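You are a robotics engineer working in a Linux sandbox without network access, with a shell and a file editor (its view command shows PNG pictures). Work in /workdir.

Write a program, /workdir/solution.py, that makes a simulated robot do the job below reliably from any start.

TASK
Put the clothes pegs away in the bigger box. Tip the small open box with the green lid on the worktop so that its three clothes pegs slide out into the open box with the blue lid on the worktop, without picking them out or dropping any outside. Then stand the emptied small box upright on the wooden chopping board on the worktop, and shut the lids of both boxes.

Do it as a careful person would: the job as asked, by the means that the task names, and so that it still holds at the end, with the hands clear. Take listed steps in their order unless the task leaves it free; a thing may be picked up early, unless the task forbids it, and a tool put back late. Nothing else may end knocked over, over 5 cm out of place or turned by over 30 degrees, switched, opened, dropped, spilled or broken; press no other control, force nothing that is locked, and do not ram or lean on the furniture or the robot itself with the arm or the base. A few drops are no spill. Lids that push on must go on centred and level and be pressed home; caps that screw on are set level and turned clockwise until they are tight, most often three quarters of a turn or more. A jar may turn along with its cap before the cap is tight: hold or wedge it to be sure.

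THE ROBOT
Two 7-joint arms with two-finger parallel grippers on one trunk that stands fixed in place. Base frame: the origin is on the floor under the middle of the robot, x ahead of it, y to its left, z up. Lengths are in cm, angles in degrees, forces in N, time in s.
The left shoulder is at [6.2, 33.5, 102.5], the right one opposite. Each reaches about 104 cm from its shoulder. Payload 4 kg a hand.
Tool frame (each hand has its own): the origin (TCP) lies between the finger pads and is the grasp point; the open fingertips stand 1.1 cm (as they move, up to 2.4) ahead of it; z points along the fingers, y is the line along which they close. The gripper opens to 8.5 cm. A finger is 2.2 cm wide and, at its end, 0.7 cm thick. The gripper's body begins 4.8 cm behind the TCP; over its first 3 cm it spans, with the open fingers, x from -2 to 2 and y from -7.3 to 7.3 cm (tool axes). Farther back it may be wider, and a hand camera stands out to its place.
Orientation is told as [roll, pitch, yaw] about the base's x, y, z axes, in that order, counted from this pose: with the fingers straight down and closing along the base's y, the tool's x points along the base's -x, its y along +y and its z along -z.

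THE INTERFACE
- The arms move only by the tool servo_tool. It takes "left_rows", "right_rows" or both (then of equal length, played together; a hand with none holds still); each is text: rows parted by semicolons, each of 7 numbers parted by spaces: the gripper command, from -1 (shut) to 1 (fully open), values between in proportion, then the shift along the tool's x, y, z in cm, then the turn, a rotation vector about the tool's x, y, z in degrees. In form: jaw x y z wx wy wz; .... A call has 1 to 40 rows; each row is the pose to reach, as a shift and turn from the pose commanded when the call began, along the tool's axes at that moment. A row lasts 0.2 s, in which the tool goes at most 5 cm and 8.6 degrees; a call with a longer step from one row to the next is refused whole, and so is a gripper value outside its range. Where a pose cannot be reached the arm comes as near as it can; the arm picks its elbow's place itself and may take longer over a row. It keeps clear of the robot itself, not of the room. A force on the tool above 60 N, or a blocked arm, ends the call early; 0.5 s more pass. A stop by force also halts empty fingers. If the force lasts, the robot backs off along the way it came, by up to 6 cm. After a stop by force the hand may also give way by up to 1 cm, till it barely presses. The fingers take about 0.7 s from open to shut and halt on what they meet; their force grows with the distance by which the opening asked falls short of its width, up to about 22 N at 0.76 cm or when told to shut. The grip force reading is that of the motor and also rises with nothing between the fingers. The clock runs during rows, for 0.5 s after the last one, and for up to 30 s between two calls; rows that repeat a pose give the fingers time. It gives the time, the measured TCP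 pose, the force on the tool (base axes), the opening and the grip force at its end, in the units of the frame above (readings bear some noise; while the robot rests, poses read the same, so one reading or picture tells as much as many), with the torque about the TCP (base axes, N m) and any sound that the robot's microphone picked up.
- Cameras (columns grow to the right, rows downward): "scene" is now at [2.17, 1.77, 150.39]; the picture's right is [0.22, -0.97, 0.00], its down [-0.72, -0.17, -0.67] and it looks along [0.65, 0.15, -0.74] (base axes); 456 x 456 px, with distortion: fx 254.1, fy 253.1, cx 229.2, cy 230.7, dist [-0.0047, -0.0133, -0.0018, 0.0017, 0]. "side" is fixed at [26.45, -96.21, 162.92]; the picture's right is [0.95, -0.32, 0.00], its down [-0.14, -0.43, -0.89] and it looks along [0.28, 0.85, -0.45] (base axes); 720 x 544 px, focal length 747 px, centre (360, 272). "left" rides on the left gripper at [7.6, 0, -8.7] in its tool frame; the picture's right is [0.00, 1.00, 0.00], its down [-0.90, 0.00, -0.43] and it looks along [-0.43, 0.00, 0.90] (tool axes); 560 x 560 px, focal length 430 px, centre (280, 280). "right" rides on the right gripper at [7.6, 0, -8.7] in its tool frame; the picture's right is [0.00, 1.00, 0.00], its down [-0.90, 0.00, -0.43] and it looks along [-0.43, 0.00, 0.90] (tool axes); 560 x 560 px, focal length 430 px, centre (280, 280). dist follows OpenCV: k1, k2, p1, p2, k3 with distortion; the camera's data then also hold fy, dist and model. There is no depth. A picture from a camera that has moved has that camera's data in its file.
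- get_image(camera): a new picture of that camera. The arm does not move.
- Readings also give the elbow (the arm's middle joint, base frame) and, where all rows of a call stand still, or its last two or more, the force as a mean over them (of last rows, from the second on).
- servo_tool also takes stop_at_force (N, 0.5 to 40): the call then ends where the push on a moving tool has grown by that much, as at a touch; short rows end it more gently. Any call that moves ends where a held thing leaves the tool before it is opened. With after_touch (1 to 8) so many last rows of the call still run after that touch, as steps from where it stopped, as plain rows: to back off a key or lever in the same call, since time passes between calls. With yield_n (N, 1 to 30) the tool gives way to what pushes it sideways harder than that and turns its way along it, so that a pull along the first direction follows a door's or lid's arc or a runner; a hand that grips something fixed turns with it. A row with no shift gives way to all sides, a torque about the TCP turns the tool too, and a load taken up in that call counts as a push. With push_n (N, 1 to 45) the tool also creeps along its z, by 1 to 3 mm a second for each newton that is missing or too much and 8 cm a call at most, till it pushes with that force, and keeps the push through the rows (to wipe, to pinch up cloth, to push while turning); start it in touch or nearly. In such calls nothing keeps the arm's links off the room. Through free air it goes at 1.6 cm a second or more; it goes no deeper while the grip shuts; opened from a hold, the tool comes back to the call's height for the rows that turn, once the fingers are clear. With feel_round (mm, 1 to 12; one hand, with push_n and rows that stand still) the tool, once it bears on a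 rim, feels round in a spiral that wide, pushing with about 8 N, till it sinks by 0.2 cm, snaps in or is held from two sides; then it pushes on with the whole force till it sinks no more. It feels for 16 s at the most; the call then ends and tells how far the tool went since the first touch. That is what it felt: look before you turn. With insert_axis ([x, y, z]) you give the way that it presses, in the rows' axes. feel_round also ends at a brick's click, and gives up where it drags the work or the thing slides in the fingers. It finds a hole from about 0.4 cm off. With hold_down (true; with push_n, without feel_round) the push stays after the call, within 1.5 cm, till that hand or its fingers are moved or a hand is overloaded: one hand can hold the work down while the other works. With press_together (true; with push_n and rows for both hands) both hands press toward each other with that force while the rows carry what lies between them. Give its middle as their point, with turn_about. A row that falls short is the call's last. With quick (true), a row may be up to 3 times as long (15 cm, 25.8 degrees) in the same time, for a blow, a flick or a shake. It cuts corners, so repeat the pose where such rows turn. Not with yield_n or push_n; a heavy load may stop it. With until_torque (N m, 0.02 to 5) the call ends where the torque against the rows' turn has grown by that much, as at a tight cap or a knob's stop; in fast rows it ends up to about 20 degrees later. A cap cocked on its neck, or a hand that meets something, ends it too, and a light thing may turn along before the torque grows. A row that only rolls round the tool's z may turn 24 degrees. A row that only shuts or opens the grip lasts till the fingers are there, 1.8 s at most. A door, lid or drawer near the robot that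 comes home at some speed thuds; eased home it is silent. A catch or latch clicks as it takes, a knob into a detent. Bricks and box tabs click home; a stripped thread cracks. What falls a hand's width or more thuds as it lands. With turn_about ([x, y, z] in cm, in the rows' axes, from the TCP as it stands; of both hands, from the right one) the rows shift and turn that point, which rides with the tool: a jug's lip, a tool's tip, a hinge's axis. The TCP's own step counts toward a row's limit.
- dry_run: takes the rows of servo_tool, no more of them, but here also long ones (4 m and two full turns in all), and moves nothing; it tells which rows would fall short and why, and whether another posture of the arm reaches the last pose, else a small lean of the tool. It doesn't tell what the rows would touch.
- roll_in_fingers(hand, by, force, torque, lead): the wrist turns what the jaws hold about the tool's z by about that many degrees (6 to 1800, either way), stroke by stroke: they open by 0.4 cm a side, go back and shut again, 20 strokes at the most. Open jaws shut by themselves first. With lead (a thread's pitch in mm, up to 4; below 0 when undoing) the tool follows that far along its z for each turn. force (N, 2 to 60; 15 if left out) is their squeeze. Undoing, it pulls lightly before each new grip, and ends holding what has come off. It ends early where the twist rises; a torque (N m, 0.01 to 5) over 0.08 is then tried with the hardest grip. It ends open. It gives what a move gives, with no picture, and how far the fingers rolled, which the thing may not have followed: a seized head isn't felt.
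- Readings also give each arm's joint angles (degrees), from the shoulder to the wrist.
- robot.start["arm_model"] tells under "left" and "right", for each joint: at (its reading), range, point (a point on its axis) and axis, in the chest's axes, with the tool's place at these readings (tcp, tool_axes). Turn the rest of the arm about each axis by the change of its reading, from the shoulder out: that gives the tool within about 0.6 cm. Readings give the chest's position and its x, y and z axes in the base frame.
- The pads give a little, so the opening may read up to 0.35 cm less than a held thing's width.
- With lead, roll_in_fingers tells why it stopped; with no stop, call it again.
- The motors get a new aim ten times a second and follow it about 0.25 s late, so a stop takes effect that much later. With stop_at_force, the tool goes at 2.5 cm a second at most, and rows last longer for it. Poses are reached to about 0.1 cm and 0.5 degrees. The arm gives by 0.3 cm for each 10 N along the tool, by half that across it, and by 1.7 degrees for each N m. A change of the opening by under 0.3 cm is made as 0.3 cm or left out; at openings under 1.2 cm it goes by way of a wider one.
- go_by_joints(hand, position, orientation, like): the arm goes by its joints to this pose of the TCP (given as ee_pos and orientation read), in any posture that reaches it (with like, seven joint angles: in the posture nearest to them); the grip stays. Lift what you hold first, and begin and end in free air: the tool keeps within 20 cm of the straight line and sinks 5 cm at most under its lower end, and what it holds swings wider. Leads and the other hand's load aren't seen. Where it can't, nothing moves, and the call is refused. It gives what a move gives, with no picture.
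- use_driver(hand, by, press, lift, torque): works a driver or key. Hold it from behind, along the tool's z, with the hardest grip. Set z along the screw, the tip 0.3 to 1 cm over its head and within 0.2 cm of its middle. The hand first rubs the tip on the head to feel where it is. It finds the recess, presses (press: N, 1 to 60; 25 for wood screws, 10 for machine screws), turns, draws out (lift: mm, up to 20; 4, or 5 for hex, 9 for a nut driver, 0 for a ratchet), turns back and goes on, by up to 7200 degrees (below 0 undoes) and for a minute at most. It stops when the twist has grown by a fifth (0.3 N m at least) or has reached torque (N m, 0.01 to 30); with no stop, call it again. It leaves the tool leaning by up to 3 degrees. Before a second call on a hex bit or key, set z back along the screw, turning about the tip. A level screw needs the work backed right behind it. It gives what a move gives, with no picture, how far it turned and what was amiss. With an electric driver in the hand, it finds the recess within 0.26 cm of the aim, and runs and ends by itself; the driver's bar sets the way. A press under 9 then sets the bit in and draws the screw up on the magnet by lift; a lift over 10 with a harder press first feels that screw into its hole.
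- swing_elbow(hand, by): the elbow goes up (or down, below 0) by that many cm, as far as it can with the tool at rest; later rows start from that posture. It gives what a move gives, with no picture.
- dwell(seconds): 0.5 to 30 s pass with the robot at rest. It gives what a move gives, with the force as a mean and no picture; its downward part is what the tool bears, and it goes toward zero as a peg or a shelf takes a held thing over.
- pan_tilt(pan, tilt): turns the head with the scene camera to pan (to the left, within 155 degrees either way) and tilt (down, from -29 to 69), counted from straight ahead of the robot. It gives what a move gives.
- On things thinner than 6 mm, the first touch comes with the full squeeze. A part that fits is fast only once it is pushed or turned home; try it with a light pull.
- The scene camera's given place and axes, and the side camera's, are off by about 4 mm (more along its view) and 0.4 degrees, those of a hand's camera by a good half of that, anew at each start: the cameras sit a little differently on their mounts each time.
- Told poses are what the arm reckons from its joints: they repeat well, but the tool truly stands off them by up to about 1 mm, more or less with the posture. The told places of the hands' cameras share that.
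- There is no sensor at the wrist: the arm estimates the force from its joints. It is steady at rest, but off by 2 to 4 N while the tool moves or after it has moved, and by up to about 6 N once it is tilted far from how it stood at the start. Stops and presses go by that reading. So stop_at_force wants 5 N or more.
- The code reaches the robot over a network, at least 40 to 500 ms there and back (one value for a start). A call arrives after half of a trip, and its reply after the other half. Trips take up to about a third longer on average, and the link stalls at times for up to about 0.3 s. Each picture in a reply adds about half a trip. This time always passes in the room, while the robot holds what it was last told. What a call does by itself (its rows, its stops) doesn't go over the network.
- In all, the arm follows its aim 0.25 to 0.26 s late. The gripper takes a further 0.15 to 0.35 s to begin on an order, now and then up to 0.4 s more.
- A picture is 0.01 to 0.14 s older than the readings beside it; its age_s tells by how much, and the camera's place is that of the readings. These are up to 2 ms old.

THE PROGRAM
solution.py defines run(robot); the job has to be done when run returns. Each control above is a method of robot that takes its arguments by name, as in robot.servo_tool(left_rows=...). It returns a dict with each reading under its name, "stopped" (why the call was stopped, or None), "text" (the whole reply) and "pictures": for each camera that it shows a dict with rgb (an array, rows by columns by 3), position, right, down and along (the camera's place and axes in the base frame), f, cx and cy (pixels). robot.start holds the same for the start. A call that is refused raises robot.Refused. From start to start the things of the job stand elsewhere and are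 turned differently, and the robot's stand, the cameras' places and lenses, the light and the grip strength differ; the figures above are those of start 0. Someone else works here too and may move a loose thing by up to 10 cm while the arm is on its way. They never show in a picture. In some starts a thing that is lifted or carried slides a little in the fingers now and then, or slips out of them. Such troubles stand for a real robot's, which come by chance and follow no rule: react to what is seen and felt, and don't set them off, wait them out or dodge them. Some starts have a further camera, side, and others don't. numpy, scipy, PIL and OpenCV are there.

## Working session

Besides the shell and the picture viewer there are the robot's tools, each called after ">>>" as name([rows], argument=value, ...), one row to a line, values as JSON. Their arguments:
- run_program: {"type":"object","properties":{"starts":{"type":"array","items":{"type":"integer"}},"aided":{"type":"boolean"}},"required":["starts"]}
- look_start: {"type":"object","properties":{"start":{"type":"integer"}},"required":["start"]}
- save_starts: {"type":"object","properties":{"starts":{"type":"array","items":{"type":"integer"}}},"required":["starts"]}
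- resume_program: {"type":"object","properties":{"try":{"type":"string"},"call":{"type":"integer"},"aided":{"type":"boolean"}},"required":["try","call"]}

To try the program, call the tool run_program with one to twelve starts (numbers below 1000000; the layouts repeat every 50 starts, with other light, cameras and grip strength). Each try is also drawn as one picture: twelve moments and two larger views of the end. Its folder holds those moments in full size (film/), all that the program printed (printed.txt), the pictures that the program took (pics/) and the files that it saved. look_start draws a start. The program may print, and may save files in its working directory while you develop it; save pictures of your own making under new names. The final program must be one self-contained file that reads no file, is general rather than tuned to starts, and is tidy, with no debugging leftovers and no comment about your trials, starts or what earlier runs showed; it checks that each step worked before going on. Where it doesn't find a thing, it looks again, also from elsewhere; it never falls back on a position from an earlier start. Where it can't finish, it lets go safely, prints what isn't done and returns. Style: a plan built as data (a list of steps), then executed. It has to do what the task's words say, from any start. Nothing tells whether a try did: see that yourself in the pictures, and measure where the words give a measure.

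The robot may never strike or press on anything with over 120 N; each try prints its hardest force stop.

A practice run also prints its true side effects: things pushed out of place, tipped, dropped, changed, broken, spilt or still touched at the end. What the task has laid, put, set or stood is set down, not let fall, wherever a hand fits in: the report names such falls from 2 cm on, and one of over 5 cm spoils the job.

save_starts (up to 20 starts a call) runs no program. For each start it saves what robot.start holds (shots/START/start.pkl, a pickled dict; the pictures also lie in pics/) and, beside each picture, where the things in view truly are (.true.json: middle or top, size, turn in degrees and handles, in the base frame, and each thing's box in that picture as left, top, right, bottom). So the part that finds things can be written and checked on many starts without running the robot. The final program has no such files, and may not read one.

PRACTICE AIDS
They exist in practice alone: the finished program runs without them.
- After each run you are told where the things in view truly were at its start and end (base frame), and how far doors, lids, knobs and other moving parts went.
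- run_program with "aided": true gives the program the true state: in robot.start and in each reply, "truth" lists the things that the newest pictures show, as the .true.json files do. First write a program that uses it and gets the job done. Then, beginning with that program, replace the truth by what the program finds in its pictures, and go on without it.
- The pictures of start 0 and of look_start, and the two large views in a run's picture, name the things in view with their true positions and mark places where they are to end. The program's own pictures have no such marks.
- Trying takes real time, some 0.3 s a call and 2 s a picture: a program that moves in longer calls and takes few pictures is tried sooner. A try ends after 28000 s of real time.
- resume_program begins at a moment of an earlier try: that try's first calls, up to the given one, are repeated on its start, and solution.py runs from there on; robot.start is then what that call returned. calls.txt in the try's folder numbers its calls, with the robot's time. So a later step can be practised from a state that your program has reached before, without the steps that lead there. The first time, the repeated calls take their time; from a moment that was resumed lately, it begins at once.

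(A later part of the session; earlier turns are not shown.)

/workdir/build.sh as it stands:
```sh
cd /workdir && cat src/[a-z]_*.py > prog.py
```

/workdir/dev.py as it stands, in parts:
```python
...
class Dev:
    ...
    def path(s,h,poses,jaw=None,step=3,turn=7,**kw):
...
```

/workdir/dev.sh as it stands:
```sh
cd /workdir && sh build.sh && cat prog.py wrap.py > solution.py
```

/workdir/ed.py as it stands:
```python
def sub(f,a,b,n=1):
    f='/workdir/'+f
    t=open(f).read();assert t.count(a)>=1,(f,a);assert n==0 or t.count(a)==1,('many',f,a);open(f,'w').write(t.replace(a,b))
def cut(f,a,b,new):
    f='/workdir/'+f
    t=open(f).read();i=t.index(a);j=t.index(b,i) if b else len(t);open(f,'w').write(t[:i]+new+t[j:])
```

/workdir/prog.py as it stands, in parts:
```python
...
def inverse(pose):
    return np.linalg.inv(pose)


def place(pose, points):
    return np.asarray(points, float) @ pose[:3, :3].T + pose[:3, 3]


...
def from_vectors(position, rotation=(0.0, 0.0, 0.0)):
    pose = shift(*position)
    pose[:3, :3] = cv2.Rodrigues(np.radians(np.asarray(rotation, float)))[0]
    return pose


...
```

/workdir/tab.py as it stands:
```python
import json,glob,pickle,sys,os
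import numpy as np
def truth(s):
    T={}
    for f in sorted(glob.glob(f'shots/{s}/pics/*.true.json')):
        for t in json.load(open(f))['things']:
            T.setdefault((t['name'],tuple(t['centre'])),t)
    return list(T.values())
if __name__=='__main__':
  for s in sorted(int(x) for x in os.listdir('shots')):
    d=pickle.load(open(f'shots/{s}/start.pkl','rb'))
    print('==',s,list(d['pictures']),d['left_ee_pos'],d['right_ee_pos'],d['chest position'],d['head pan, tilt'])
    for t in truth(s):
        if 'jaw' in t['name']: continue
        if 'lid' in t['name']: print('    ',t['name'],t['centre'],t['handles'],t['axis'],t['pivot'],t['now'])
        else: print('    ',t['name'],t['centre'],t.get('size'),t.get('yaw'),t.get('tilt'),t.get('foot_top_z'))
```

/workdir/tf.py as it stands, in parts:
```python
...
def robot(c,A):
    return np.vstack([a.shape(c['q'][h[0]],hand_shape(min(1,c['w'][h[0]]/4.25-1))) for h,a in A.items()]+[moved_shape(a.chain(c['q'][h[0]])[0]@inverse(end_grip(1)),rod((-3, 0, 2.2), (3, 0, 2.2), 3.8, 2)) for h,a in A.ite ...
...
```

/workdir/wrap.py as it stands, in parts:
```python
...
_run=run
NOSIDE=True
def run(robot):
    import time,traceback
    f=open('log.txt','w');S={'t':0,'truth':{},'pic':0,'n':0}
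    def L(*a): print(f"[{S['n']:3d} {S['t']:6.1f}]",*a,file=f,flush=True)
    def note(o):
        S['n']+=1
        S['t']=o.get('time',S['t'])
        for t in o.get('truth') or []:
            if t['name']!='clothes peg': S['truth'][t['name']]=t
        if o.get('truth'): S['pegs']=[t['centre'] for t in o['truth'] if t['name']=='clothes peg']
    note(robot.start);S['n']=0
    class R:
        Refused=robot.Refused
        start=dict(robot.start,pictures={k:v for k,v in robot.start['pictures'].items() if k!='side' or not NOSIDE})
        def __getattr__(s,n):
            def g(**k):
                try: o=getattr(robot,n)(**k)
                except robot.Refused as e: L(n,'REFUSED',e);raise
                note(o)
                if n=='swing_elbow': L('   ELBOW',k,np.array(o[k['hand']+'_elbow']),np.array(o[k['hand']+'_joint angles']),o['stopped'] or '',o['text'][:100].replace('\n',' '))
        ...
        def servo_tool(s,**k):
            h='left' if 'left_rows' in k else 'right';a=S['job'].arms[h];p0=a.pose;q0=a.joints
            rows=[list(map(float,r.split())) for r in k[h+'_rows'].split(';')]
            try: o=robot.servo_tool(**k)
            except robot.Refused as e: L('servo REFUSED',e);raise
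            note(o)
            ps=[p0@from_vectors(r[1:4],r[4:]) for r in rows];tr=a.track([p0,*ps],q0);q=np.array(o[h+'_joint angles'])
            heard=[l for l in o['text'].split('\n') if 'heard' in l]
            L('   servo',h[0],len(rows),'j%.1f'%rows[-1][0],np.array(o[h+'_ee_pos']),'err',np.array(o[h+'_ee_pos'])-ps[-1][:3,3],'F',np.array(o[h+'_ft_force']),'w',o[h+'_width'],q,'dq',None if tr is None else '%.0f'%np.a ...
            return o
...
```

>>> run_program(starts=[117,125,126,127,128,130,132,133,135,136,138,139], aided=true)

```text
start 117: the program ran to its end; ended at 257 s after 169 calls; force stops 0; side effects: none; picture: runs/030_start117/film.png
truly, at the start (base frame, cm): snack box middle [47.0, 5.0, 94.2], turned 0.0 degrees; lunch box middle [39.5, -32.7, 95.2], turned 106.0 degrees; clothes peg middle [47.0, 7.0, 92.9], turned 0.0 degrees; clothes peg middle [47.0, 5.0, 92.9], turned 0.0 degrees; clothes peg middle [47.0, 3.0, 92.9], turned 0.0 degrees; bamboo chopping board middle [51.6, 46.8, 92.6], turned 170.0 degrees; snack box lid middle [47.0, 10.9, 100.4], turned to 115.0 degrees (shut 0.0, open 115.0); lunch box lid middle [31.0, -35.1, 103.7], turned to 115.0 degrees (shut 0.0, open 115.0); clothes peg jaw middle [47.0, 7.0, 93.8], turned to -0.0 degrees (shut 0.0, open 13.0); clothes peg jaw middle [47.0, 5.0, 93.8], turned to -0.0 degrees (shut 0.0, open 13.0); clothes peg jaw middle [47.0, 3.0, 93.8], turned to -0.0 degrees (shut 0.0, open 13.0); sticky note middle [59.0, 1.5, 150.5], turned -90.0 degrees
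truly, at the end (base frame, cm): snack box middle [52.1, 46.5, 95.5], turned 30.0 degrees; lunch box middle [39.7, -32.7, 95.1], turned 106.0 degrees; clothes peg middle [39.7, -31.9, 93.6], turned -88.0 degrees; bamboo chopping board middle [51.6, 46.8, 92.6], turned 170.0 degrees; snack box lid middle [52.2, 46.4, 98.1], turned to -0.0 degrees (shut 0.0, open 115.0); lunch box lid middle [39.8, -32.6, 98.4], turned to -0.0 degrees (shut 0.0, open 115.0); red checked tea towel middle [55.8, -58.2, 136.2], its own corners [[55.0, -53.6, 121.7], [54.4, -62.2, 120.7], [56.2, -63.0, 121.2], [55.8, -54.2, 120.5]], 6% lying open; clothes peg jaw middle [36.4, -32.9, 93.0], turned to -0.0 degrees (shut 0.0, open 13.0); clothes peg jaw middle [39.7, -31.9, 92.7], turned to -0.0 degrees (shut 0.0, open 13.0); clothes peg jaw middle [37.2, -31.7, 92.7], turned to -0.0 degrees (shut 0.0, open 13.0); sticky note middle [59.0, 1.5, 150.5], turned -90.0 degrees
truly, parts that move: snack box lid turns from 0 (shut) to 115 (open) degrees: 115 at the start, -0 to 115 on the way, -0 at the end; lunch box lid turns from 0 (shut) to 115 (open) degrees: 115 at the start, -0 to 115 on the way, -0 at the end; clothes peg jaw turns from 0 (shut) to 13 (open) degrees: -0 at the start, -0 to -0 on the way, -0 at the end; clothes peg jaw turns from 0 (shut) to 13 (open) degrees: -0 at the start, -0 to -0 on the way, -0 at the end; clothes peg jaw turns from 0 (shut) to 13 (open) degrees: -0 at the start, -0 to -0 on the way, -0 at the end; food box cupboard drawer slides from 0 (shut) to 410 (open) mm: 0 at the start, 0 to 0 on the way, 0 at the end; bowl cupboard drawer slides from 0 (shut) to 410 (open) mm: 0 at the start, 0 to 0 on the way, 0 at the end; clothes peg jaw turns from 0 (shut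) to 13 (open) degrees: -0 at the start, -0 to -0 on the way, -0 at the end
The pegs are in the lunch box, the small box stands on the board and both lids are shut.
time 255.1 calls 169

start 125: the program ran to its end; ended at 297 s after 158 calls; force stops 0; side effects: none; picture: runs/030_start125/film.png
truly, at the start (base frame, cm): snack box middle [57.0, 0.0, 94.2], turned 0.0 degrees; lunch box middle [58.0, -37.1, 95.1], turned -139.0 degrees; clothes peg middle [57.0, 2.0, 92.9], turned 0.0 degrees; clothes peg middle [57.0, 0.0, 92.9], turned 0.0 degrees; clothes peg middle [57.0, -2.0, 92.9], turned 0.0 degrees; bamboo chopping board middle [64.6, 39.0, 92.6], turned -111.0 degrees; snack box lid middle [57.0, 5.9, 100.4], turned to 115.0 degrees (shut 0.0, open 115.0); lunch box lid middle [63.9, -43.6, 103.8], turned to 115.0 degrees (shut 0.0, open 115.0); clothes peg jaw middle [57.0, 2.0, 93.8], turned to -0.0 degrees (shut 0.0, open 13.0); clothes peg jaw middle [57.0, 0.0, 93.8], turned to -0.0 degrees (shut 0.0, open 13.0); clothes peg jaw middle [57.0, -2.0, 93.8], turned to -0.0 degrees (shut 0.0, open 13.0); sticky note middle [69.0, -3.5, 150.5], turned -90.0 degrees
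truly, at the end (base frame, cm): snack box middle [63.3, 38.3, 95.5], turned 46.0 degrees; lunch box middle [57.4, -36.4, 95.1], turned -139.0 degrees; clothes peg middle [54.7, -37.5, 93.0], turned -51.0 degrees; clothes peg middle [57.3, -35.3, 93.6], turned -43.0 degrees; clothes peg middle [58.4, -34.2, 93.0], turned -49.0 degrees; bamboo chopping board middle [64.6, 39.0, 92.6], turned -111.0 degrees; snack box lid middle [63.4, 38.2, 98.1], turned to -0.0 degrees (shut 0.0, open 115.0); lunch box lid middle [57.3, -36.3, 98.4], turned to -0.0 degrees (shut 0.0, open 115.0); red checked tea towel middle [65.8, -63.2, 136.2], its own corners [[65.0, -58.6, 121.7], [64.4, -67.2, 120.7], [66.2, -68.0, 121.2], [65.8, -59.2, 120.5]], 6% lying open; clothes peg jaw middle [55.4, -37.0, 93.0], turned to -0.0 degrees (shut 0.0, open 13.0); clothes peg jaw middle [57.3, -35.3, 92.7], turned to -0.0 degrees (shut 0.0, open 13.0); clothes peg jaw middle [59.0, -33.6, 93.0], turned to -0.0 degrees (shut 0.0, open 13.0)
truly, parts that move: snack box lid turns from 0 (shut) to 115 (open) degrees: 115 at the start, -0 to 115 on the way, -0 at the end; lunch box lid turns from 0 (shut) to 115 (open) degrees: 115 at the start, -0 to 115 on the way, -0 at the end; clothes peg jaw turns from 0 (shut) to 13 (open) degrees: -0 at the start, -0 to -0 on the way, -0 at the end; clothes peg jaw turns from 0 (shut) to 13 (open) degrees: -0 at the start, -0 to -0 on the way, -0 at the end; clothes peg jaw turns from 0 (shut) to 13 (open) degrees: -0 at the start, -0 to -0 on the way, -0 at the end; clothes peg jaw turns from 0 (shut) to 13 (open) degrees: -0 at the start, -0 to -0 on the way, -0 at the end; lid turns from 0 (shut) to 82 (open) degrees: -0 at the start, -0 to -0 on the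 way, -0 at the end; switch turns from 0 (shut) to 14 (open) degrees: 0 at the start, 0 to 0 on the way, 0 at the end
The pegs are in the lunch box, the small box stands on the board and both lids are shut.
time 292.6 calls 158

start 126: the program ran to its end; ended at 281 s after 147 calls; force stops 0; side effects: none; picture: runs/030_start126/film.png
truly, at the start (base frame, cm): snack box middle [57.0, 0.0, 94.2], turned 0.0 degrees; lunch box middle [68.8, -14.3, 95.0], turned -7.0 degrees; clothes peg middle [57.0, 2.0, 92.9], turned 0.0 degrees; clothes peg middle [57.0, 0.0, 92.9], turned 0.0 degrees; clothes peg middle [57.0, -2.0, 92.9], turned 0.0 degrees; bamboo chopping board middle [60.6, 40.0, 92.6], turned -18.0 degrees; snack box lid middle [57.0, 5.9, 100.4], turned to 115.0 degrees (shut 0.0, open 115.0); lunch box lid middle [69.8, -5.7, 103.7], turned to 115.0 degrees (shut 0.0, open 115.0); clothes peg jaw middle [57.0, 2.0, 93.8], turned to -0.0 degrees (shut 0.0, open 13.0); clothes peg jaw middle [57.0, 0.0, 93.8], turned to -0.0 degrees (shut 0.0, open 13.0); clothes peg jaw middle [57.0, -2.0, 93.8], turned to -0.0 degrees (shut 0.0, open 13.0)
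truly, at the end (base frame, cm): snack box middle [60.2, 39.8, 95.5], turned 47.0 degrees; lunch box middle [68.8, -14.4, 95.0], turned -7.0 degrees; clothes peg middle [66.3, -18.8, 93.5], turned -11.0 degrees; clothes peg middle [66.3, -17.7, 93.5], turned -11.0 degrees; clothes peg middle [66.4, -16.4, 93.5], turned -16.0 degrees; bamboo chopping board middle [60.6, 40.0, 92.6], turned -18.0 degrees; snack box lid middle [60.3, 39.7, 98.1], turned to -0.0 degrees (shut 0.0, open 115.0); lunch box lid middle [68.8, -14.5, 98.3], turned to -0.0 degrees (shut 0.0, open 115.0)
truly, parts that move: snack box lid turns from 0 (shut) to 115 (open) degrees: 115 at the start, -0 to 115 on the way, -0 at the end; lunch box lid turns from 0 (shut) to 115 (open) degrees: 115 at the start, -0 to 115 on the way, -0 at the end; clothes peg jaw turns from 0 (shut) to 13 (open) degrees: -0 at the start, -0 to -0 on the way, -0 at the end; clothes peg jaw turns from 0 (shut) to 13 (open) degrees: -0 at the start, -0 to -0 on the way, -0 at the end; clothes peg jaw turns from 0 (shut) to 13 (open) degrees: -0 at the start, -0 to -0 on the way, -0 at the end; bowl cupboard drawer slides from 0 (shut) to 410 (open) mm: 0 at the start, 0 to 0 on the way, 0 at the end; food box cupboard drawer slides from 0 (shut) to 410 (open) mm: 0 at the start, 0 to 0 on the way, 0 at the end; clothes peg jaw turns from 0 (shut) to 13 (open) degrees: -0 at the start, -0 to -0 on the way, -0 at the end
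The pegs are in the lunch box, the small box stands on the board and both lids are shut.
time 276.3 calls 147

start 127: the program ran to its end; ended at 359 s after 171 calls; force stops 0; side effects: none; picture: runs/030_start127/film.png
truly, at the start (base frame, cm): snack box middle [47.0, 0.0, 94.2], turned 0.0 degrees; lunch box middle [59.3, -37.0, 95.1], turned -36.0 degrees; clothes peg middle [47.0, 2.0, 92.9], turned 0.0 degrees; clothes peg middle [47.0, 0.0, 92.9], turned 0.0 degrees; clothes peg middle [47.0, -2.0, 92.9], turned 0.0 degrees; bamboo chopping board middle [50.0, 39.0, 92.6], turned -85.0 degrees; snack box lid middle [47.0, 5.9, 100.4], turned to 115.0 degrees (shut 0.0, open 115.0); lunch box lid middle [64.6, -29.8, 103.7], turned to 115.0 degrees (shut 0.0, open 115.0); clothes peg jaw middle [47.0, 2.0, 93.8], turned to -0.0 degrees (shut 0.0, open 13.0); clothes peg jaw middle [47.0, 0.0, 93.8], turned to -0.0 degrees (shut 0.0, open 13.0); clothes peg jaw middle [47.0, -2.0, 93.8], turned to -0.0 degrees (shut 0.0, open 13.0); sticky note middle [59.0, -3.5, 150.5], turned -90.0 degrees
truly, at the end (base frame, cm): snack box middle [50.1, 38.8, 95.5], turned 58.0 degrees; lunch box middle [59.2, -37.1, 95.1], turned -36.0 degrees; clothes peg middle [57.0, -38.2, 93.6], turned -37.0 degrees; bamboo chopping board middle [50.0, 39.0, 92.6], turned -85.0 degrees; snack box lid middle [50.3, 38.7, 98.1], turned to -0.0 degrees (shut 0.0, open 115.0); lunch box lid middle [59.1, -37.2, 98.4], turned to -0.0 degrees (shut 0.0, open 115.0); red checked tea towel middle [55.8, -63.2, 136.2], its own corners [[55.0, -58.6, 121.7], [54.4, -67.2, 120.7], [56.2, -68.0, 121.2], [55.8, -59.2, 120.5]], 6% lying open; sticky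 note middle [59.0, -3.5, 150.5], turned -90.0 degrees; clothes peg jaw middle [55.1, -40.4, 92.7], turned to -0.0 degrees (shut 0.0, open 13.0); clothes peg jaw middle [56.1, -39.6, 92.7], turned to -0.0 degrees (shut 0.0, open 13.0); clothes peg jaw middle [57.0, -38.2, 92.7], turned to -0.0 degrees (shut 0.0, open 13.0)
truly, parts that move: snack box lid turns from 0 (shut) to 115 (open) degrees: 115 at the start, -0 to 115 on the way, -0 at the end; lunch box lid turns from 0 (shut) to 115 (open) degrees: 115 at the start, -0 to 115 on the way, -0 at the end; clothes peg jaw turns from 0 (shut) to 13 (open) degrees: -0 at the start, -0 to -0 on the way, -0 at the end; clothes peg jaw turns from 0 (shut) to 13 (open) degrees: -0 at the start, -0 to -0 on the way, -0 at the end; clothes peg jaw turns from 0 (shut) to 13 (open) degrees: -0 at the start, -0 to -0 on the way, -0 at the end; food box cupboard drawer slides from 0 (shut) to 410 (open) mm: 0 at the start, 0 to 0 on the way, 0 at the end; bowl cupboard drawer slides from 0 (shut) to 410 (open) mm: 0 at the start, 0 to 0 on the way, 0 at the end; clothes peg jaw turns from 0 (shut) to 13 (open) degrees: -0 at the start, -0 to -0 on the way, -0 at the end
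The pegs are in the lunch box, the small box stands on the board and both lids are shut.
time 353.9 calls 171

start 128: the program ran to its end; ended at 313 s after 158 calls; force stops 0; side effects: none; picture: runs/030_start128/film.png
truly, at the start (base frame, cm): snack box middle [52.0, 0.0, 94.2], turned 0.0 degrees; lunch box middle [61.2, -22.6, 95.0], turned -124.0 degrees; clothes peg middle [52.0, 2.0, 92.9], turned 0.0 degrees; clothes peg middle [52.0, 0.0, 92.9], turned 0.0 degrees; clothes peg middle [52.0, -2.0, 92.9], turned 0.0 degrees; bamboo chopping board middle [55.7, 39.8, 92.6], turned -77.0 degrees; snack box lid middle [52.0, 5.9, 100.4], turned to 115.0 degrees (shut 0.0, open 115.0); lunch box lid middle [68.5, -27.4, 103.7], turned to 115.0 degrees (shut 0.0, open 115.0); clothes peg jaw middle [52.0, 2.0, 93.8], turned to -0.0 degrees (shut 0.0, open 13.0); clothes peg jaw middle [52.0, 0.0, 93.8], turned to -0.0 degrees (shut 0.0, open 13.0); clothes peg jaw middle [52.0, -2.0, 93.8], turned to -0.0 degrees (shut 0.0, open 13.0); sticky note middle [64.0, -3.5, 150.5], turned -90.0 degrees
truly, at the end (base frame, cm): snack box middle [55.5, 39.0, 95.5], turned 60.0 degrees; lunch box middle [61.1, -22.6, 95.0], turned -123.0 degrees; clothes peg middle [57.7, -29.3, 93.5], turned -36.0 degrees; clothes peg middle [58.2, -28.2, 93.5], turned -36.0 degrees; clothes peg middle [58.7, -27.0, 93.5], turned -37.0 degrees; bamboo chopping board middle [55.7, 39.8, 92.6], turned -77.0 degrees; snack box lid middle [55.6, 38.9, 98.1], turned to -0.0 degrees (shut 0.0, open 115.0); lunch box lid middle [61.0, -22.5, 98.3], turned to -0.0 degrees (shut 0.0, open 115.0); red checked tea towel middle [60.8, -63.2, 136.2], its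 own corners [[60.0, -58.6, 121.7], [59.4, -67.2, 120.7], [61.2, -68.0, 121.2], [60.8, -59.2, 120.5]], 6% lying open; clothes peg jaw middle [57.7, -29.3, 92.6], turned to -0.0 degrees (shut 0.0, open 13.0); sticky note middle [64.0, -3.5, 150.5], turned -90.0 degrees; clothes peg jaw middle [58.2, -28.2, 92.6], turned to -0.0 degrees (shut 0.0, open 13.0)
truly, parts that move: snack box lid turns from 0 (shut) to 115 (open) degrees: 115 at the start, -0 to 115 on the way, -0 at the end; lunch box lid turns from 0 (shut) to 115 (open) degrees: 115 at the start, -0 to 115 on the way, -0 at the end; clothes peg jaw turns from 0 (shut) to 13 (open) degrees: -0 at the start, -0 to -0 on the way, -0 at the end; clothes peg jaw turns from 0 (shut) to 13 (open) degrees: -0 at the start, -0 to -0 on the way, -0 at the end; clothes peg jaw turns from 0 (shut) to 13 (open) degrees: -0 at the start, -0 to -0 on the way, -0 at the end; lid turns from 0 (shut) to 82 (open) degrees: -0 at the start, -0 to -0 on the way, -0 at the end; front right hob knob turns from 0 (shut) to 240 (open) degrees: -0 at the start, -0 to -0 on the way, -0 at the end; back right hob knob turns from 0 (shut) to 240 (open) degrees: -0 at the start, -0 to -0 on the way, -0 at the end
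The pegs are in the lunch box, the small box stands on the board and both lids are shut.
time 307.6 calls 158

start 130: the program ran to its end; ended at 297 s after 165 calls; force stops 0; side effects: none; picture: runs/030_start130/film.png
truly, at the start (base frame, cm): snack box middle [57.0, 5.0, 94.2], turned 0.0 degrees; lunch box middle [64.5, -25.8, 95.0], turned 125.0 degrees; clothes peg middle [57.0, 7.0, 92.9], turned 0.0 degrees; clothes peg middle [57.0, 5.0, 92.9], turned 0.0 degrees; clothes peg middle [57.0, 3.0, 92.9], turned 0.0 degrees; bamboo chopping board middle [67.9, 43.8, 92.6], turned 83.0 degrees; snack box lid middle [57.0, 10.9, 100.4], turned to 115.0 degrees (shut 0.0, open 115.0); lunch box lid middle [57.4, -30.8, 103.7], turned to 115.0 degrees (shut 0.0, open 115.0); clothes peg jaw middle [57.0, 7.0, 93.8], turned to -0.0 degrees (shut 0.0, open 13.0); clothes peg jaw middle [57.0, 5.0, 93.8], turned to -0.0 degrees (shut 0.0, open 13.0); clothes peg jaw middle [57.0, 3.0, 93.8], turned to -0.0 degrees (shut 0.0, open 13.0)
truly, at the end (base frame, cm): snack box middle [74.6, 37.1, 95.5], turned 31.0 degrees; lunch box middle [64.6, -25.7, 95.0], turned 125.0 degrees; clothes peg middle [59.3, -27.0, 92.9], turned -56.0 degrees; clothes peg middle [61.2, -25.9, 93.5], turned -58.0 degrees; clothes peg middle [63.6, -24.4, 92.9], turned -52.0 degrees; bamboo chopping board middle [67.9, 43.8, 92.6], turned 83.0 degrees; snack box lid middle [74.7, 36.9, 98.1], turned to -0.0 degrees (shut 0.0, open 115.0); lunch box lid middle [64.7, -25.7, 98.3], turned to -0.0 degrees (shut 0.0, open 115.0); red checked tea towel middle [65.8, -58.2, 136.2], its own corners [[65.0, -53.6, 121.7], [64.4, -62.2, 120.7], [66.2,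 -63.0, 121.2], [65.8, -54.2, 120.5]], 6% lying open
truly, parts that move: snack box lid turns from 0 (shut) to 115 (open) degrees: 115 at the start, -0 to 115 on the way, -0 at the end; lunch box lid turns from 0 (shut) to 115 (open) degrees: 115 at the start, -0 to 115 on the way, -0 at the end; clothes peg jaw turns from 0 (shut) to 13 (open) degrees: -0 at the start, -0 to -0 on the way, -0 at the end; clothes peg jaw turns from 0 (shut) to 13 (open) degrees: -0 at the start, -0 to -0 on the way, -0 at the end; clothes peg jaw turns from 0 (shut) to 13 (open) degrees: -0 at the start, -0 to -0 on the way, -0 at the end; food box cupboard drawer slides from 0 (shut) to 410 (open) mm: 0 at the start, 0 to 0 on the way, 0 at the end; bowl cupboard drawer slides from 0 (shut) to 410 (open) mm: 0 at the start, 0 to 0 on the way, 0 at the end; clothes peg jaw turns from 0 (shut) to 13 (open) degrees: -0 at the start, -0 to -0 on the way, -0 at the end
shut the small box: the small box is no longer where it was
The pegs are in the lunch box, the small box stands on the board and both lids are shut.
time 292.7 calls 165

start 132: the program ran to its end; ended at 298 s after 171 calls; force stops 0; side effects: none; picture: runs/030_start132/film.png
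truly, at the start (base frame, cm): snack box middle [52.0, -5.0, 94.2], turned 0.0 degrees; lunch box middle [75.0, -17.6, 95.0], turned 37.0 degrees; clothes peg middle [52.0, -3.0, 92.9], turned 0.0 degrees; clothes peg middle [52.0, -5.0, 92.9], turned 0.0 degrees; clothes peg middle [52.0, -7.0, 92.9], turned 0.0 degrees; bamboo chopping board middle [52.0, 25.8, 92.6], turned 104.0 degrees; snack box lid middle [52.0, 0.9, 100.4], turned to 115.0 degrees (shut 0.0, open 115.0); lunch box lid middle [69.8, -10.6, 103.7], turned to 115.0 degrees (shut 0.0, open 115.0); clothes peg jaw middle [52.0, -7.0, 93.8], turned to -0.0 degrees (shut 0.0, open 13.0); clothes peg jaw middle [52.0, -5.0, 93.8], turned to -0.0 degrees (shut 0.0, open 13.0); clothes peg jaw middle [52.0, -3.0, 93.8], turned to -0.0 degrees (shut 0.0, open 13.0); sticky note middle [63.9, -8.5, 150.5], turned -90.0 degrees
truly, at the end (base frame, cm): snack box middle [52.3, 26.4, 95.5], turned 17.0 degrees; lunch box middle [75.1, -17.6, 95.0], turned 37.0 degrees; clothes peg middle [77.6, -22.1, 93.5], turned 35.0 degrees; clothes peg middle [76.6, -21.4, 93.5], turned 35.0 degrees; clothes peg middle [75.4, -20.3, 93.5], turned 30.0 degrees; bamboo chopping board middle [52.0, 25.8, 92.6], turned 104.0 degrees; snack box lid middle [52.3, 26.3, 98.1], turned to -0.0 degrees (shut 0.0, open 115.0); lunch box lid middle [75.2, -17.8, 98.3], turned to -0.0 degrees (shut 0.0, open 115.0); red checked tea towel middle [60.8, -68.2, 136.2], its own corners [[60.0, -63.6, 121.7], [59.4, -72.2, 120.7], [61.2, -73.0, 121.2], [60.8, -64.2, 120.5]], 6% lying open; sticky note middle [63.9, -8.5, 150.5], turned -90.0 degrees
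truly, parts that move: snack box lid turns from 0 (shut) to 115 (open) degrees: 115 at the start, -0 to 115 on the way, -0 at the end; lunch box lid turns from 0 (shut) to 115 (open) degrees: 115 at the start, -0 to 115 on the way, -0 at the end; clothes peg jaw turns from 0 (shut) to 13 (open) degrees: -0 at the start, -0 to -0 on the way, -0 at the end; clothes peg jaw turns from 0 (shut) to 13 (open) degrees: -0 at the start, -0 to -0 on the way, -0 at the end; clothes peg jaw turns from 0 (shut) to 13 (open) degrees: -0 at the start, -0 to -0 on the way, -0 at the end; food box cupboard drawer slides from 0 (shut) to 410 (open) mm: 0 at the start, 0 to 0 on the way, 0 at the end; bowl cupboard drawer slides from 0 (shut) to 410 (open) mm: 0 at the start, 0 to 0 on the way, 0 at the end; clothes peg jaw turns from 0 (shut) to 13 (open) degrees: -0 at the start, -0 to -0 on the way, -0 at the end
The pegs are in the lunch box, the small box stands on the board and both lids are shut.
time 294.1 calls 171

start 133: the program ran to its end; ended at 247 s after 162 calls; force stops 0; side effects: none; picture: runs/030_start133/film.png
truly, at the start (base frame, cm): snack box middle [57.0, -5.0, 94.2], turned 0.0 degrees; lunch box middle [52.6, -26.8, 95.0], turned -177.0 degrees; clothes peg middle [57.0, -3.0, 92.9], turned 0.0 degrees; clothes peg middle [57.0, -5.0, 92.9], turned 0.0 degrees; clothes peg middle [57.0, -7.0, 92.9], turned 0.0 degrees; bamboo chopping board middle [59.7, 22.3, 92.6], turned 2.0 degrees; snack box lid middle [57.0, 0.9, 100.4], turned to 115.0 degrees (shut 0.0, open 115.0); lunch box lid middle [53.1, -35.5, 103.7], turned to 115.0 degrees (shut 0.0, open 115.0); clothes peg jaw middle [57.0, -3.0, 93.8], turned to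 -0.0 degrees (shut 0.0, open 13.0); clothes peg jaw middle [57.0, -5.0, 93.8], turned to -0.0 degrees (shut 0.0, open 13.0); clothes peg jaw middle [57.0, -7.0, 93.8], turned to -0.0 degrees (shut 0.0, open 13.0); sticky note middle [68.9, -8.5, 150.5], turned -90.0 degrees
truly, at the end (base frame, cm): snack box middle [59.5, 21.9, 95.5], turned 31.0 degrees; lunch box middle [52.6, -26.7, 95.0], turned -177.0 degrees; clothes peg middle [51.2, -26.6, 93.5], turned -83.0 degrees; clothes peg middle [52.5, -26.6, 93.5], turned -81.0 degrees; clothes peg middle [54.1, -26.3, 93.5], turned -82.0 degrees; bamboo chopping board middle [59.7, 22.3, 92.6], turned 2.0 degrees; snack box lid middle [59.5, 21.7, 98.1], turned to -0.0 degrees (shut 0.0, open 115.0); lunch box lid middle [52.6, -26.6, 98.3], turned to -0.0 degrees (shut 0.0, open 115.0); red checked tea towel middle [65.8, -68.2, 136.2], its own corners [[65.0, -63.6, 121.7], [64.4, -72.2, 120.7], [66.2, -73.0, 121.2], [65.8, -64.2, 120.5]], 6% lying open; clothes peg jaw middle [51.2, -26.6, 92.6], turned to -0.0 degrees (shut 0.0, open 13.0); clothes peg jaw middle [52.5, -26.6, 92.6], turned to -0.0 degrees (shut 0.0, open 13.0); sticky note middle [68.9, -8.5, 150.5], turned -90.0 degrees; clothes peg jaw middle [54.1, -26.3, 92.6], turned to -0.0 degrees (shut 0.0, open 13.0)
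truly, parts that move: snack box lid turns from 0 (shut) to 115 (open) degrees: 115 at the start, -0 to 115 on the way, -0 at the end; lunch box lid turns from 0 (shut) to 115 (open) degrees: 115 at the start, -0 to 115 on the way, -0 at the end; clothes peg jaw turns from 0 (shut) to 13 (open) degrees: -0 at the start, -0 to -0 on the way, -0 at the end; clothes peg jaw turns from 0 (shut) to 13 (open) degrees: -0 at the start, -0 to -0 on the way, -0 at the end; clothes peg jaw turns from 0 (shut) to 13 (open) degrees: -0 at the start, -0 to -0 on the way, -0 at the end; lid turns from 0 (shut) to 82 (open) degrees: -0 at the start, -0 to -0 on the way, -0 at the end; switch turns from 0 (shut) to 14 (open) degrees: 0 at the start, 0 to 0 on the way, 0 at the end; bowl cupboard drawer slides from 0 (shut) to 410 (open) mm: 0 at the start, 0 to 0 on the way, 0 at the end
The pegs are in the lunch box, the small box stands on the board and both lids are shut.
time 244.3 calls 162

start 135: the program ran to its end; ended at 320 s after 169 calls; force stops 0; side effects: none; picture: runs/030_start135/film.png
truly, at the start (base frame, cm): snack box middle [47.0, 5.0, 94.2], turned 0.0 degrees; lunch box middle [57.8, -14.1, 95.0], turned -62.0 degrees; clothes peg middle [47.0, 7.0, 92.9], turned 0.0 degrees; clothes peg middle [47.0, 5.0, 92.9], turned 0.0 degrees; clothes peg middle [47.0, 3.0, 92.9], turned 0.0 degrees; bamboo chopping board middle [51.5, 32.0, 92.6], turned 88.0 degrees; snack box lid middle [47.0, 10.9, 100.4], turned to 115.0 degrees (shut 0.0, open 115.0); lunch box lid middle [65.5, -10.0, 103.7], turned to 115.0 degrees (shut 0.0, open 115.0); clothes peg jaw middle [47.0, 7.0, 93.8], turned to -0.0 degrees (shut 0.0, open 13.0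); clothes peg jaw middle [47.0, 5.0, 93.8], turned to -0.0 degrees (shut 0.0, open 13.0); clothes peg jaw middle [47.0, 3.0, 93.8], turned to -0.0 degrees (shut 0.0, open 13.0); sticky note middle [58.9, 1.5, 150.5], turned -90.0 degrees
truly, at the end (base frame, cm): snack box middle [51.3, 32.3, 95.5], turned 44.0 degrees; lunch box middle [57.7, -14.1, 95.0], turned -62.0 degrees; clothes peg middle [54.1, -17.9, 93.5], turned -65.0 degrees; clothes peg middle [55.1, -17.0, 93.5], turned -68.0 degrees; clothes peg middle [57.2, -16.0, 93.5], turned -81.0 degrees; bamboo chopping board middle [51.5, 32.0, 92.6], turned 88.0 degrees; snack box lid middle [51.4, 32.2, 98.1], turned to -0.0 degrees (shut 0.0, open 115.0); lunch box lid middle [57.6, -14.2, 98.3], turned to -0.0 degrees (shut 0.0, open 115.0); red checked tea towel middle [55.8, -58.2, 136.2], its own corners [[55.0, -53.6, 121.7], [54.4, -62.2, 120.7], [56.2, -63.0, 121.2], [55.8, -54.2, 120.5]], 6% lying open; sticky note middle [58.9, 1.5, 150.5], turned -90.0 degrees
truly, parts that move: snack box lid turns from 0 (shut) to 115 (open) degrees: 115 at the start, -0 to 115 on the way, -0 at the end; lunch box lid turns from 0 (shut) to 115 (open) degrees: 115 at the start, -0 to 115 on the way, -0 at the end; clothes peg jaw turns from 0 (shut) to 13 (open) degrees: -0 at the start, -0 to -0 on the way, -0 at the end; clothes peg jaw turns from 0 (shut) to 13 (open) degrees: -0 at the start, -0 to -0 on the way, -0 at the end; clothes peg jaw turns from 0 (shut) to 13 (open) degrees: -0 at the start, -0 to -0 on the way, -0 at the end; lid turns from 0 (shut) to 82 (open) degrees: -0 at the start, -0 to -0 on the way, -0 at the end; bowl cupboard drawer slides from 0 (shut) to 410 (open) mm: 0 at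 the start, 0 to 0 on the way, 0 at the end; switch turns from 0 (shut) to 14 (open) degrees: 0 at the start, 0 to 0 on the way, 0 at the end
The pegs are in the lunch box, the small box stands on the board and both lids are shut.
time 316.2 calls 169

start 136: the program ran to its end; ended at 246 s after 142 calls; force stops 0; side effects: none; picture: runs/030_start136/film.png
truly, at the start (base frame, cm): snack box middle [57.0, 5.0, 94.2], turned 0.0 degrees; lunch box middle [66.6, -26.7, 95.0], turned -53.0 degrees; clothes peg middle [57.0, 7.0, 92.9], turned 0.0 degrees; clothes peg middle [57.0, 5.0, 92.9], turned 0.0 degrees; clothes peg middle [57.0, 3.0, 92.9], turned 0.0 degrees; bamboo chopping board middle [59.1, 38.4, 92.6], turned -64.0 degrees; snack box lid middle [57.0, 10.9, 100.4], turned to 115.0 degrees (shut 0.0, open 115.0); lunch box lid middle [73.6, -21.5, 103.7], turned to 115.0 degrees (shut 0.0, open 115.0); clothes peg jaw middle [57.0, 7.0, 93.8], turned to -0.0 degrees (shut 0.0, open 13.0); clothes peg jaw middle [57.0, 5.0, 93.8], turned to -0.0 degrees (shut 0.0, open 13.0); clothes peg jaw middle [57.0, 3.0, 93.8], turned to -0.0 degrees (shut 0.0, open 13.0)
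truly, at the end (base frame, cm): snack box middle [59.2, 38.1, 95.5], turned 16.0 degrees; lunch box middle [66.5, -26.8, 95.0], turned -53.0 degrees; clothes peg middle [62.1, -29.3, 93.5], turned -56.0 degrees; clothes peg middle [63.0, -28.7, 93.5], turned -56.0 degrees; clothes peg middle [63.8, -27.8, 93.5], turned -55.0 degrees; bamboo chopping board middle [59.1, 38.4, 92.6], turned -64.0 degrees; snack box lid middle [59.2, 38.0, 98.1], turned to -0.0 degrees (shut 0.0, open 115.0); lunch box lid middle [66.4, -26.9, 98.3], turned to -0.0 degrees (shut 0.0, open 115.0)
truly, parts that move: snack box lid turns from 0 (shut) to 115 (open) degrees: 115 at the start, -0 to 115 on the way, -0 at the end; lunch box lid turns from 0 (shut) to 115 (open) degrees: 115 at the start, -0 to 115 on the way, -0 at the end; clothes peg jaw turns from 0 (shut) to 13 (open) degrees: -0 at the start, -0 to -0 on the way, -0 at the end; clothes peg jaw turns from 0 (shut) to 13 (open) degrees: -0 at the start, -0 to -0 on the way, -0 at the end; clothes peg jaw turns from 0 (shut) to 13 (open) degrees: -0 at the start, -0 to -0 on the way, -0 at the end; bowl cupboard drawer slides from 0 (shut) to 410 (open) mm: 0 at the start, 0 to 0 on the way, 0 at the end; food box cupboard drawer slides from 0 (shut) to 410 (open) mm: 0 at the start, 0 to 0 on the way, 0 at the end; clothes peg jaw turns from 0 (shut) to 13 (open) degrees: -0 at the start, -0 to -0 on the way, -0 at the end
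The pegs are in the lunch box, the small box stands on the board and both lids are shut.
time 242.7 calls 142

start 138: the program ran to its end; ended at 306 s after 166 calls; force stops 0; side effects: none; picture: runs/030_start138/film.png
truly, at the start (base frame, cm): snack box middle [52.0, 0.0, 94.2], turned 0.0 degrees; lunch box middle [61.9, -12.3, 95.0], turned -177.0 degrees; clothes peg middle [52.0, 2.0, 92.9], turned 0.0 degrees; clothes peg middle [52.0, 0.0, 92.9], turned 0.0 degrees; clothes peg middle [52.0, -2.0, 92.9], turned 0.0 degrees; bamboo chopping board middle [56.0, 28.9, 92.6], turned 94.0 degrees; snack box lid middle [52.0, 5.9, 100.4], turned to 115.0 degrees (shut 0.0, open 115.0); lunch box lid middle [62.3, -21.0, 103.7], turned to 115.0 degrees (shut 0.0, open 115.0); clothes peg jaw middle [52.0, 2.0, 93.8], turned to -0.0 degrees (shut 0.0, open 13.0); clothes peg jaw middle [52.0, 0.0, 93.8], turned to -0.0 degrees (shut 0.0, open 13.0); clothes peg jaw middle [52.0, -2.0, 93.8], turned to -0.0 degrees (shut 0.0, open 13.0)
truly, at the end (base frame, cm): snack box middle [54.4, 25.2, 95.5], turned 27.0 degrees; lunch box middle [61.9, -12.2, 95.0], turned -178.0 degrees; clothes peg middle [63.0, -14.6, 93.5], turned -47.0 degrees; clothes peg middle [63.5, -13.4, 92.9], turned -49.0 degrees; clothes peg middle [65.9, -12.0, 93.5], turned -51.0 degrees; bamboo chopping board middle [56.0, 28.9, 92.6], turned 94.0 degrees; snack box lid middle [54.4, 25.1, 98.1], turned to -0.0 degrees (shut 0.0, open 115.0); lunch box lid middle [61.9, -12.1, 98.3], turned to -0.0 degrees (shut 0.0, open 115.0)
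truly, parts that move: snack box lid turns from 0 (shut) to 115 (open) degrees: 115 at the start, -0 to 115 on the way, -0 at the end; lunch box lid turns from 0 (shut) to 115 (open) degrees: 115 at the start, -0 to 115 on the way, -0 at the end; clothes peg jaw turns from 0 (shut) to 13 (open) degrees: -0 at the start, -0 to -0 on the way, -0 at the end; clothes peg jaw turns from 0 (shut) to 13 (open) degrees: -0 at the start, -0 to -0 on the way, -0 at the end; clothes peg jaw turns from 0 (shut) to 13 (open) degrees: -0 at the start, -0 to -0 on the way, -0 at the end; lid turns from 0 (shut) to 82 (open) degrees: -0 at the start, -0 to -0 on the way, -0 at the end; front right hob knob turns from 0 (shut) to 240 (open) degrees: -0 at the start, -0 to -0 on the way, -0 at the end; back right hob knob turns from 0 (shut) to 240 (open) degrees: -0 at the start, -0 to -0 on the way, -0 at the end
The pegs are in the lunch box, the small box stands on the board and both lids are shut.
time 301.9 calls 166

start 139: the program ran to its end; ended at 240 s after 150 calls; force stops 0; side effects: none; picture: runs/030_start139/film.png
truly, at the start (base frame, cm): snack box middle [52.0, 5.0, 94.2], turned 0.0 degrees; lunch box middle [50.9, -31.8, 95.1], turned 108.0 degrees; clothes peg middle [52.0, 7.0, 92.9], turned 0.0 degrees; clothes peg middle [52.0, 5.0, 92.9], turned 0.0 degrees; clothes peg middle [52.0, 3.0, 92.9], turned 0.0 degrees; bamboo chopping board middle [54.2, 38.3, 92.6], turned -168.0 degrees; snack box lid middle [52.0, 10.9, 100.4], turned to 115.0 degrees (shut 0.0, open 115.0); lunch box lid middle [42.5, -34.3, 103.8], turned to 115.0 degrees (shut 0.0, open 115.0); clothes peg jaw middle [52.0, 7.0, 93.8], turned to -0.0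 degrees (shut 0.0, open 13.0); clothes peg jaw middle [52.0, 5.0, 93.8], turned to -0.0 degrees (shut 0.0, open 13.0); clothes peg jaw middle [52.0, 3.0, 93.8], turned to -0.0 degrees (shut 0.0, open 13.0); sticky note middle [63.9, 1.5, 150.5], turned -90.0 degrees
truly, at the end (base frame, cm): snack box middle [53.6, 38.2, 95.5], turned 30.0 degrees; lunch box middle [50.9, -31.8, 95.1], turned 108.0 degrees; clothes peg middle [52.6, -32.1, 93.6], turned -75.0 degrees; bamboo chopping board middle [54.2, 38.3, 92.6], turned -168.0 degrees; snack box lid middle [53.7, 38.0, 98.1], turned to -0.0 degrees (shut 0.0, open 115.0); lunch box lid middle [51.0, -31.7, 98.4], turned to -0.0 degrees (shut 0.0, open 115.0); red checked tea towel middle [60.8, -58.2, 136.2], its own corners [[60.0, -53.6, 121.7], [59.4, -62.2, 120.7], [61.2, -63.0, 121.2], [60.8, -54.2, 120.5]], 6% lying open; clothes peg jaw middle [48.2, -31.8, 93.0], turned to -0.0 degrees (shut 0.0, open 13.0); clothes peg jaw middle [49.7, -31.7, 93.0], turned to -0.0 degrees (shut 0.0, open 13.0); clothes peg jaw middle [52.6, -32.1, 92.8], turned to -0.0 degrees (shut 0.0, open 13.0)
truly, parts that move: snack box lid turns from 0 (shut) to 115 (open) degrees: 115 at the start, -0 to 115 on the way, -0 at the end; lunch box lid turns from 0 (shut) to 115 (open) degrees: 115 at the start, -0 to 115 on the way, -0 at the end; clothes peg jaw turns from 0 (shut) to 13 (open) degrees: -0 at the start, -0 to -0 on the way, -0 at the end; clothes peg jaw turns from 0 (shut) to 13 (open) degrees: -0 at the start, -0 to -0 on the way, -0 at the end; clothes peg jaw turns from 0 (shut) to 13 (open) degrees: -0 at the start, -0 to -0 on the way, -0 at the end; food box cupboard drawer slides from 0 (shut)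 to 410 (open) mm: 0 at the start, 0 to 0 on the way, 0 at the end; bowl cupboard drawer slides from 0 (shut) to 410 (open) mm: 0 at the start, 0 to 0 on the way, 0 at the end; clothes peg jaw turns from 0 (shut) to 13 (open) degrees: -0 at the start, -0 to -0 on the way, -0 at the end
The pegs are in the lunch box, the small box stands on the board and both lids are shut.
time 237.5 calls 150
```

```bash
cd /workdir; python3 summ.py 030 | cut -c1-420
```

```text
030_start117 grip/box:r c9.9 y-0 p23 | lunch box c9.9 (1, -80, 4, 2.5) | board c0.3 | reach/green lid:l c1.2 y-6 p52 | reach/green lid:l c0.0 y-30 p62 | [136]click | reach/blue lid:r c0.0 y15 p76 | [160]click maxerr [0.3 0.6 1.7 1.8]
030_start125 grip/box:l c5.5 y0 p23 | lunch box c5.1 (1, -50, 4, 1.4) | [45]thud | board c0.6 | reach/green lid:r c0.4 y37 p18 | 
   ??[91] locate True small [62.7 37.7 93.3] 45.9 lid 114.0 ERR [-0.9 -0.2] 0.9 lid -0.9 tilt 0 0.4s
   | reach/green lid:l c0.0 y-30 p76 | [118]click | reach/blue lid:r c4.9 y-45 p50 | [147]click maxerr [0.9 0.7 2.8 2.7]
030_start126 grip/box:l c4.5 y0 p23 | lunch box c4.6 (1, -10, 4, 2.3) | board c0.6 | reach/green lid:r c0.4 y36 p18 | reach/green lid:l c0.1 y-30 p62 | [110]click | reach/blue lid:r c0.4 y-0 p62 | [138]click maxerr [0.4 0.3 1.4 2.9]
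030_start127 move/rim:l c0.3 y180 p90 | grip/box:l c4.7 y30 p23 | lunch box c4.7 (1, -40, 4, 2.8) | [66]thud | board c0.9 | reach/green lid:r c0.4 y52 p18 | reach/green lid:l c0.0 y-60 p62 | [135]click | reach/blue lid:r c1.1 y-30 p50 | 
   ??[159] locate True lunch [ 59.6 -38. 92. ] -36.1 lid 116.1 ERR [ 0.3 -1. ] -0.1 lid 1.1 tilt 1 0.4s
   | [162]click maxerr [0.4 1.  1.9 1.6]
030_start128 grip/box:l c5.1 y-0 p23 | lunch box c5.2 (1, -30, 4, 1.3) | board c0.9 | reach/green lid:r c0.4 y51 p18 | reach/green lid:l c0.0 y-60 p62 | [123]click | reach/blue lid:r c3.9 y15 p50 | [149]click maxerr [0.3 0.2 1.6 2.6]
030_start130 grip/box:r c10.0 y0 p23 | lunch box c9.9 (1, -60, 4, 2.5) | [51]thud, thud, thud | board c0.3 | reach/green lid:l c1.2 y-6 p52 | reach/green lid:l c0.0 y-15 p62 | [114]MOVED | 
   !![115] SETBACK the small box is no longer where it was
   | reach/green lid:l c0.0 y-0 p62 | [130]click | reach/blue lid:r c0.1 y45 p62 | 
   ??[145] locate True lunch [ 63.9 -24.7 92. ] 124.8 lid 115.2 ERR [-0.6 1.1] -0.2 lid 0.2 tilt 0 0.5s
   | [156]click maxerr [0.6 1.1 0.8 1.4]
030_start132 grip/box:r c5.1 y0 p23 | lunch box c5.0 (1, 40, 4, 2.6) | [52]ELBOW | [53]thud | board c0.0 | reach/green lid:l c1.2 y-20 p52 | reach/green lid:l c0.0 y-45 p62 | [134]click | reach/blue lid:r c0.7 y-0 p50 | [162]click maxerr [0.3 0.6 1.3 1.3]
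030_start133 grip/box:l c7.3 y0 p23 | lunch box c6.7 (1, -90, 12, 1.2) | board c0.3 | reach/green lid:r c0.4 y22 p18 | 
   ??[101] locate True small [58.9 21.4 93.3] 30.7 lid 115.5 ERR [-0.7 -0.4] 0.7 lid 0.6 tilt 0 0.3s
   | reach/green lid:l c0.0 y-60 p76 | [128]click | reach/blue lid:r c0.0 y60 p62 | [154]click maxerr [0.7 0.4 2.  1. ]
030_start135 grip/box:l c4.3 y1 p23 | lunch box c4.2 (1, -60, 4, 2.6) | [51]thud | board c0.6 | reach/green lid:r c0.4 y37 p18 | 
   ??[103] locate True small [50.7 31.6 93.3] 44.5 lid 115.9 ERR [-0.7 -0.8] -0.5 lid 0.9 tilt 0 0.4s
   | reach/green lid:l c0.0 y-45 p76 | [132]click | reach/blue lid:l c3.7 y-60 p32 | [159]click maxerr [0.7 0.8 1.6 1.6]
030_start136 grip/box:r c4.4 y0 p23 | lunch box c4.4 (1, -50, 4, 2.6) | [42]thud | board c0.0 | reach/green lid:l c1.2 y-21 p52 | reach/green lid:l c0.0 y-30 p62 | [106]click | reach/blue lid:l c2.7 y-45 p40 | [132]click maxerr [0.1 0.2 1.6 1.4]
030_start138 grip/box:l c7.4 y0 p23 | lunch box c7.4 (1, -70, 12, 0.8) | board c0.6 | reach/green lid:r c0.4 y37 p18 | reach/green lid:l c0.0 y-60 p76 | [131]click | reach/blue lid:r c0.0 y45 p62 | [157]click maxerr [0.4 0.4 1.  0.9]
030_start139 grip/box:r c9.0 y-0 p23 | lunch box c9.0 (1, -70, 4, 3.0) | [48]thud | board c0.3 | reach/green lid:l c1.2 y-6 p52 | reach/green lid:l c0.0 y-30 p62 | [117]click | reach/blue lid:r c0.0 y60 p62 | [142]click maxerr [0.5 0.3 1.2 1. ]
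```

```bash
cd /workdir; cat > /tmp/e2.py <<'EOF'
import sys; sys.path.insert(0,'/workdir')
from ed import *
f='wrap.py'
sub(f,'''            try: o=robot.servo_tool(**k)
''','''            job=S['job']
            if SLIP and not S.get('slipped') and job.holder is a and rows[-1][0]<0 and len(rows)>3 and 'stop_at_force' not in k:
                when,H=SLIP[round(S['seed']*10)%len(SLIP)]
                zs=[place(p0@from_vectors(r[1:4],r[4:])@inverse(job.grip),[0,0,0])[2]-92 for r in rows]
                if when=='lift' and not job.emptied: i=next((i for i,z in enumerate(zs) if z>=H),None)
                elif when=='board' and job.emptied: i=len(zs)-1 if zs[-1]<H+1.3 else None
                elif when=='mid' and job.emptied: i=len(zs)//2
                else: i=None
                if i is not None:
                    S['slipped']=True;key=h+'_rows'
                    robot.servo_tool(**{key:';'.join(k[key].split(';')[:i+1])})
                    robot.servo_tool(**{key:';'.join(['1 0 0 0 0 0 0']*6)})
                    o=robot.servo_tool(**{key:';'.join(['-1 0 0 0 0 0 0']*4)});note(o);S['n']+=2
                    L('SETBACK (injected slip)',when,'at %.1f'%zs[i],'w',o[h+'_width'])
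                    return dict(o,stopped='slipped')
            try: o=robot.servo_tool(**k)
''')
sub(f,'''NOSIDE=True
''','''NOSIDE=False
SLIP=[('lift',1.5),('lift',3),('lift',5),('board',4),('mid',0)]
''')
sub(f,'''    note(robot.start);S['n']=0
''','''    note(robot.start);S['n']=0;S['seed']=S['truth'].get('lunch box',{'centre':[0]})['centre'][0]
''')
EOF
python3 /tmp/e2.py; sh dev.sh; python3 - <<'EOF'
from tab import truth
for s in range(20):
    T={t['name']:t for t in truth(s)}
    print(s,round(T['lunch box']['centre'][0]*10)%5,end='; ')
EOF
```

```text
0 4; 1 0; 2 1; 3 2; 4 2; 5 4; 6 1; 7 2; 8 4; 9 1; 10 3; 11 4; 12 1; 13 2; 14 0; 15 3; 16 0; 17 0; 18 0; 19 3; 
```

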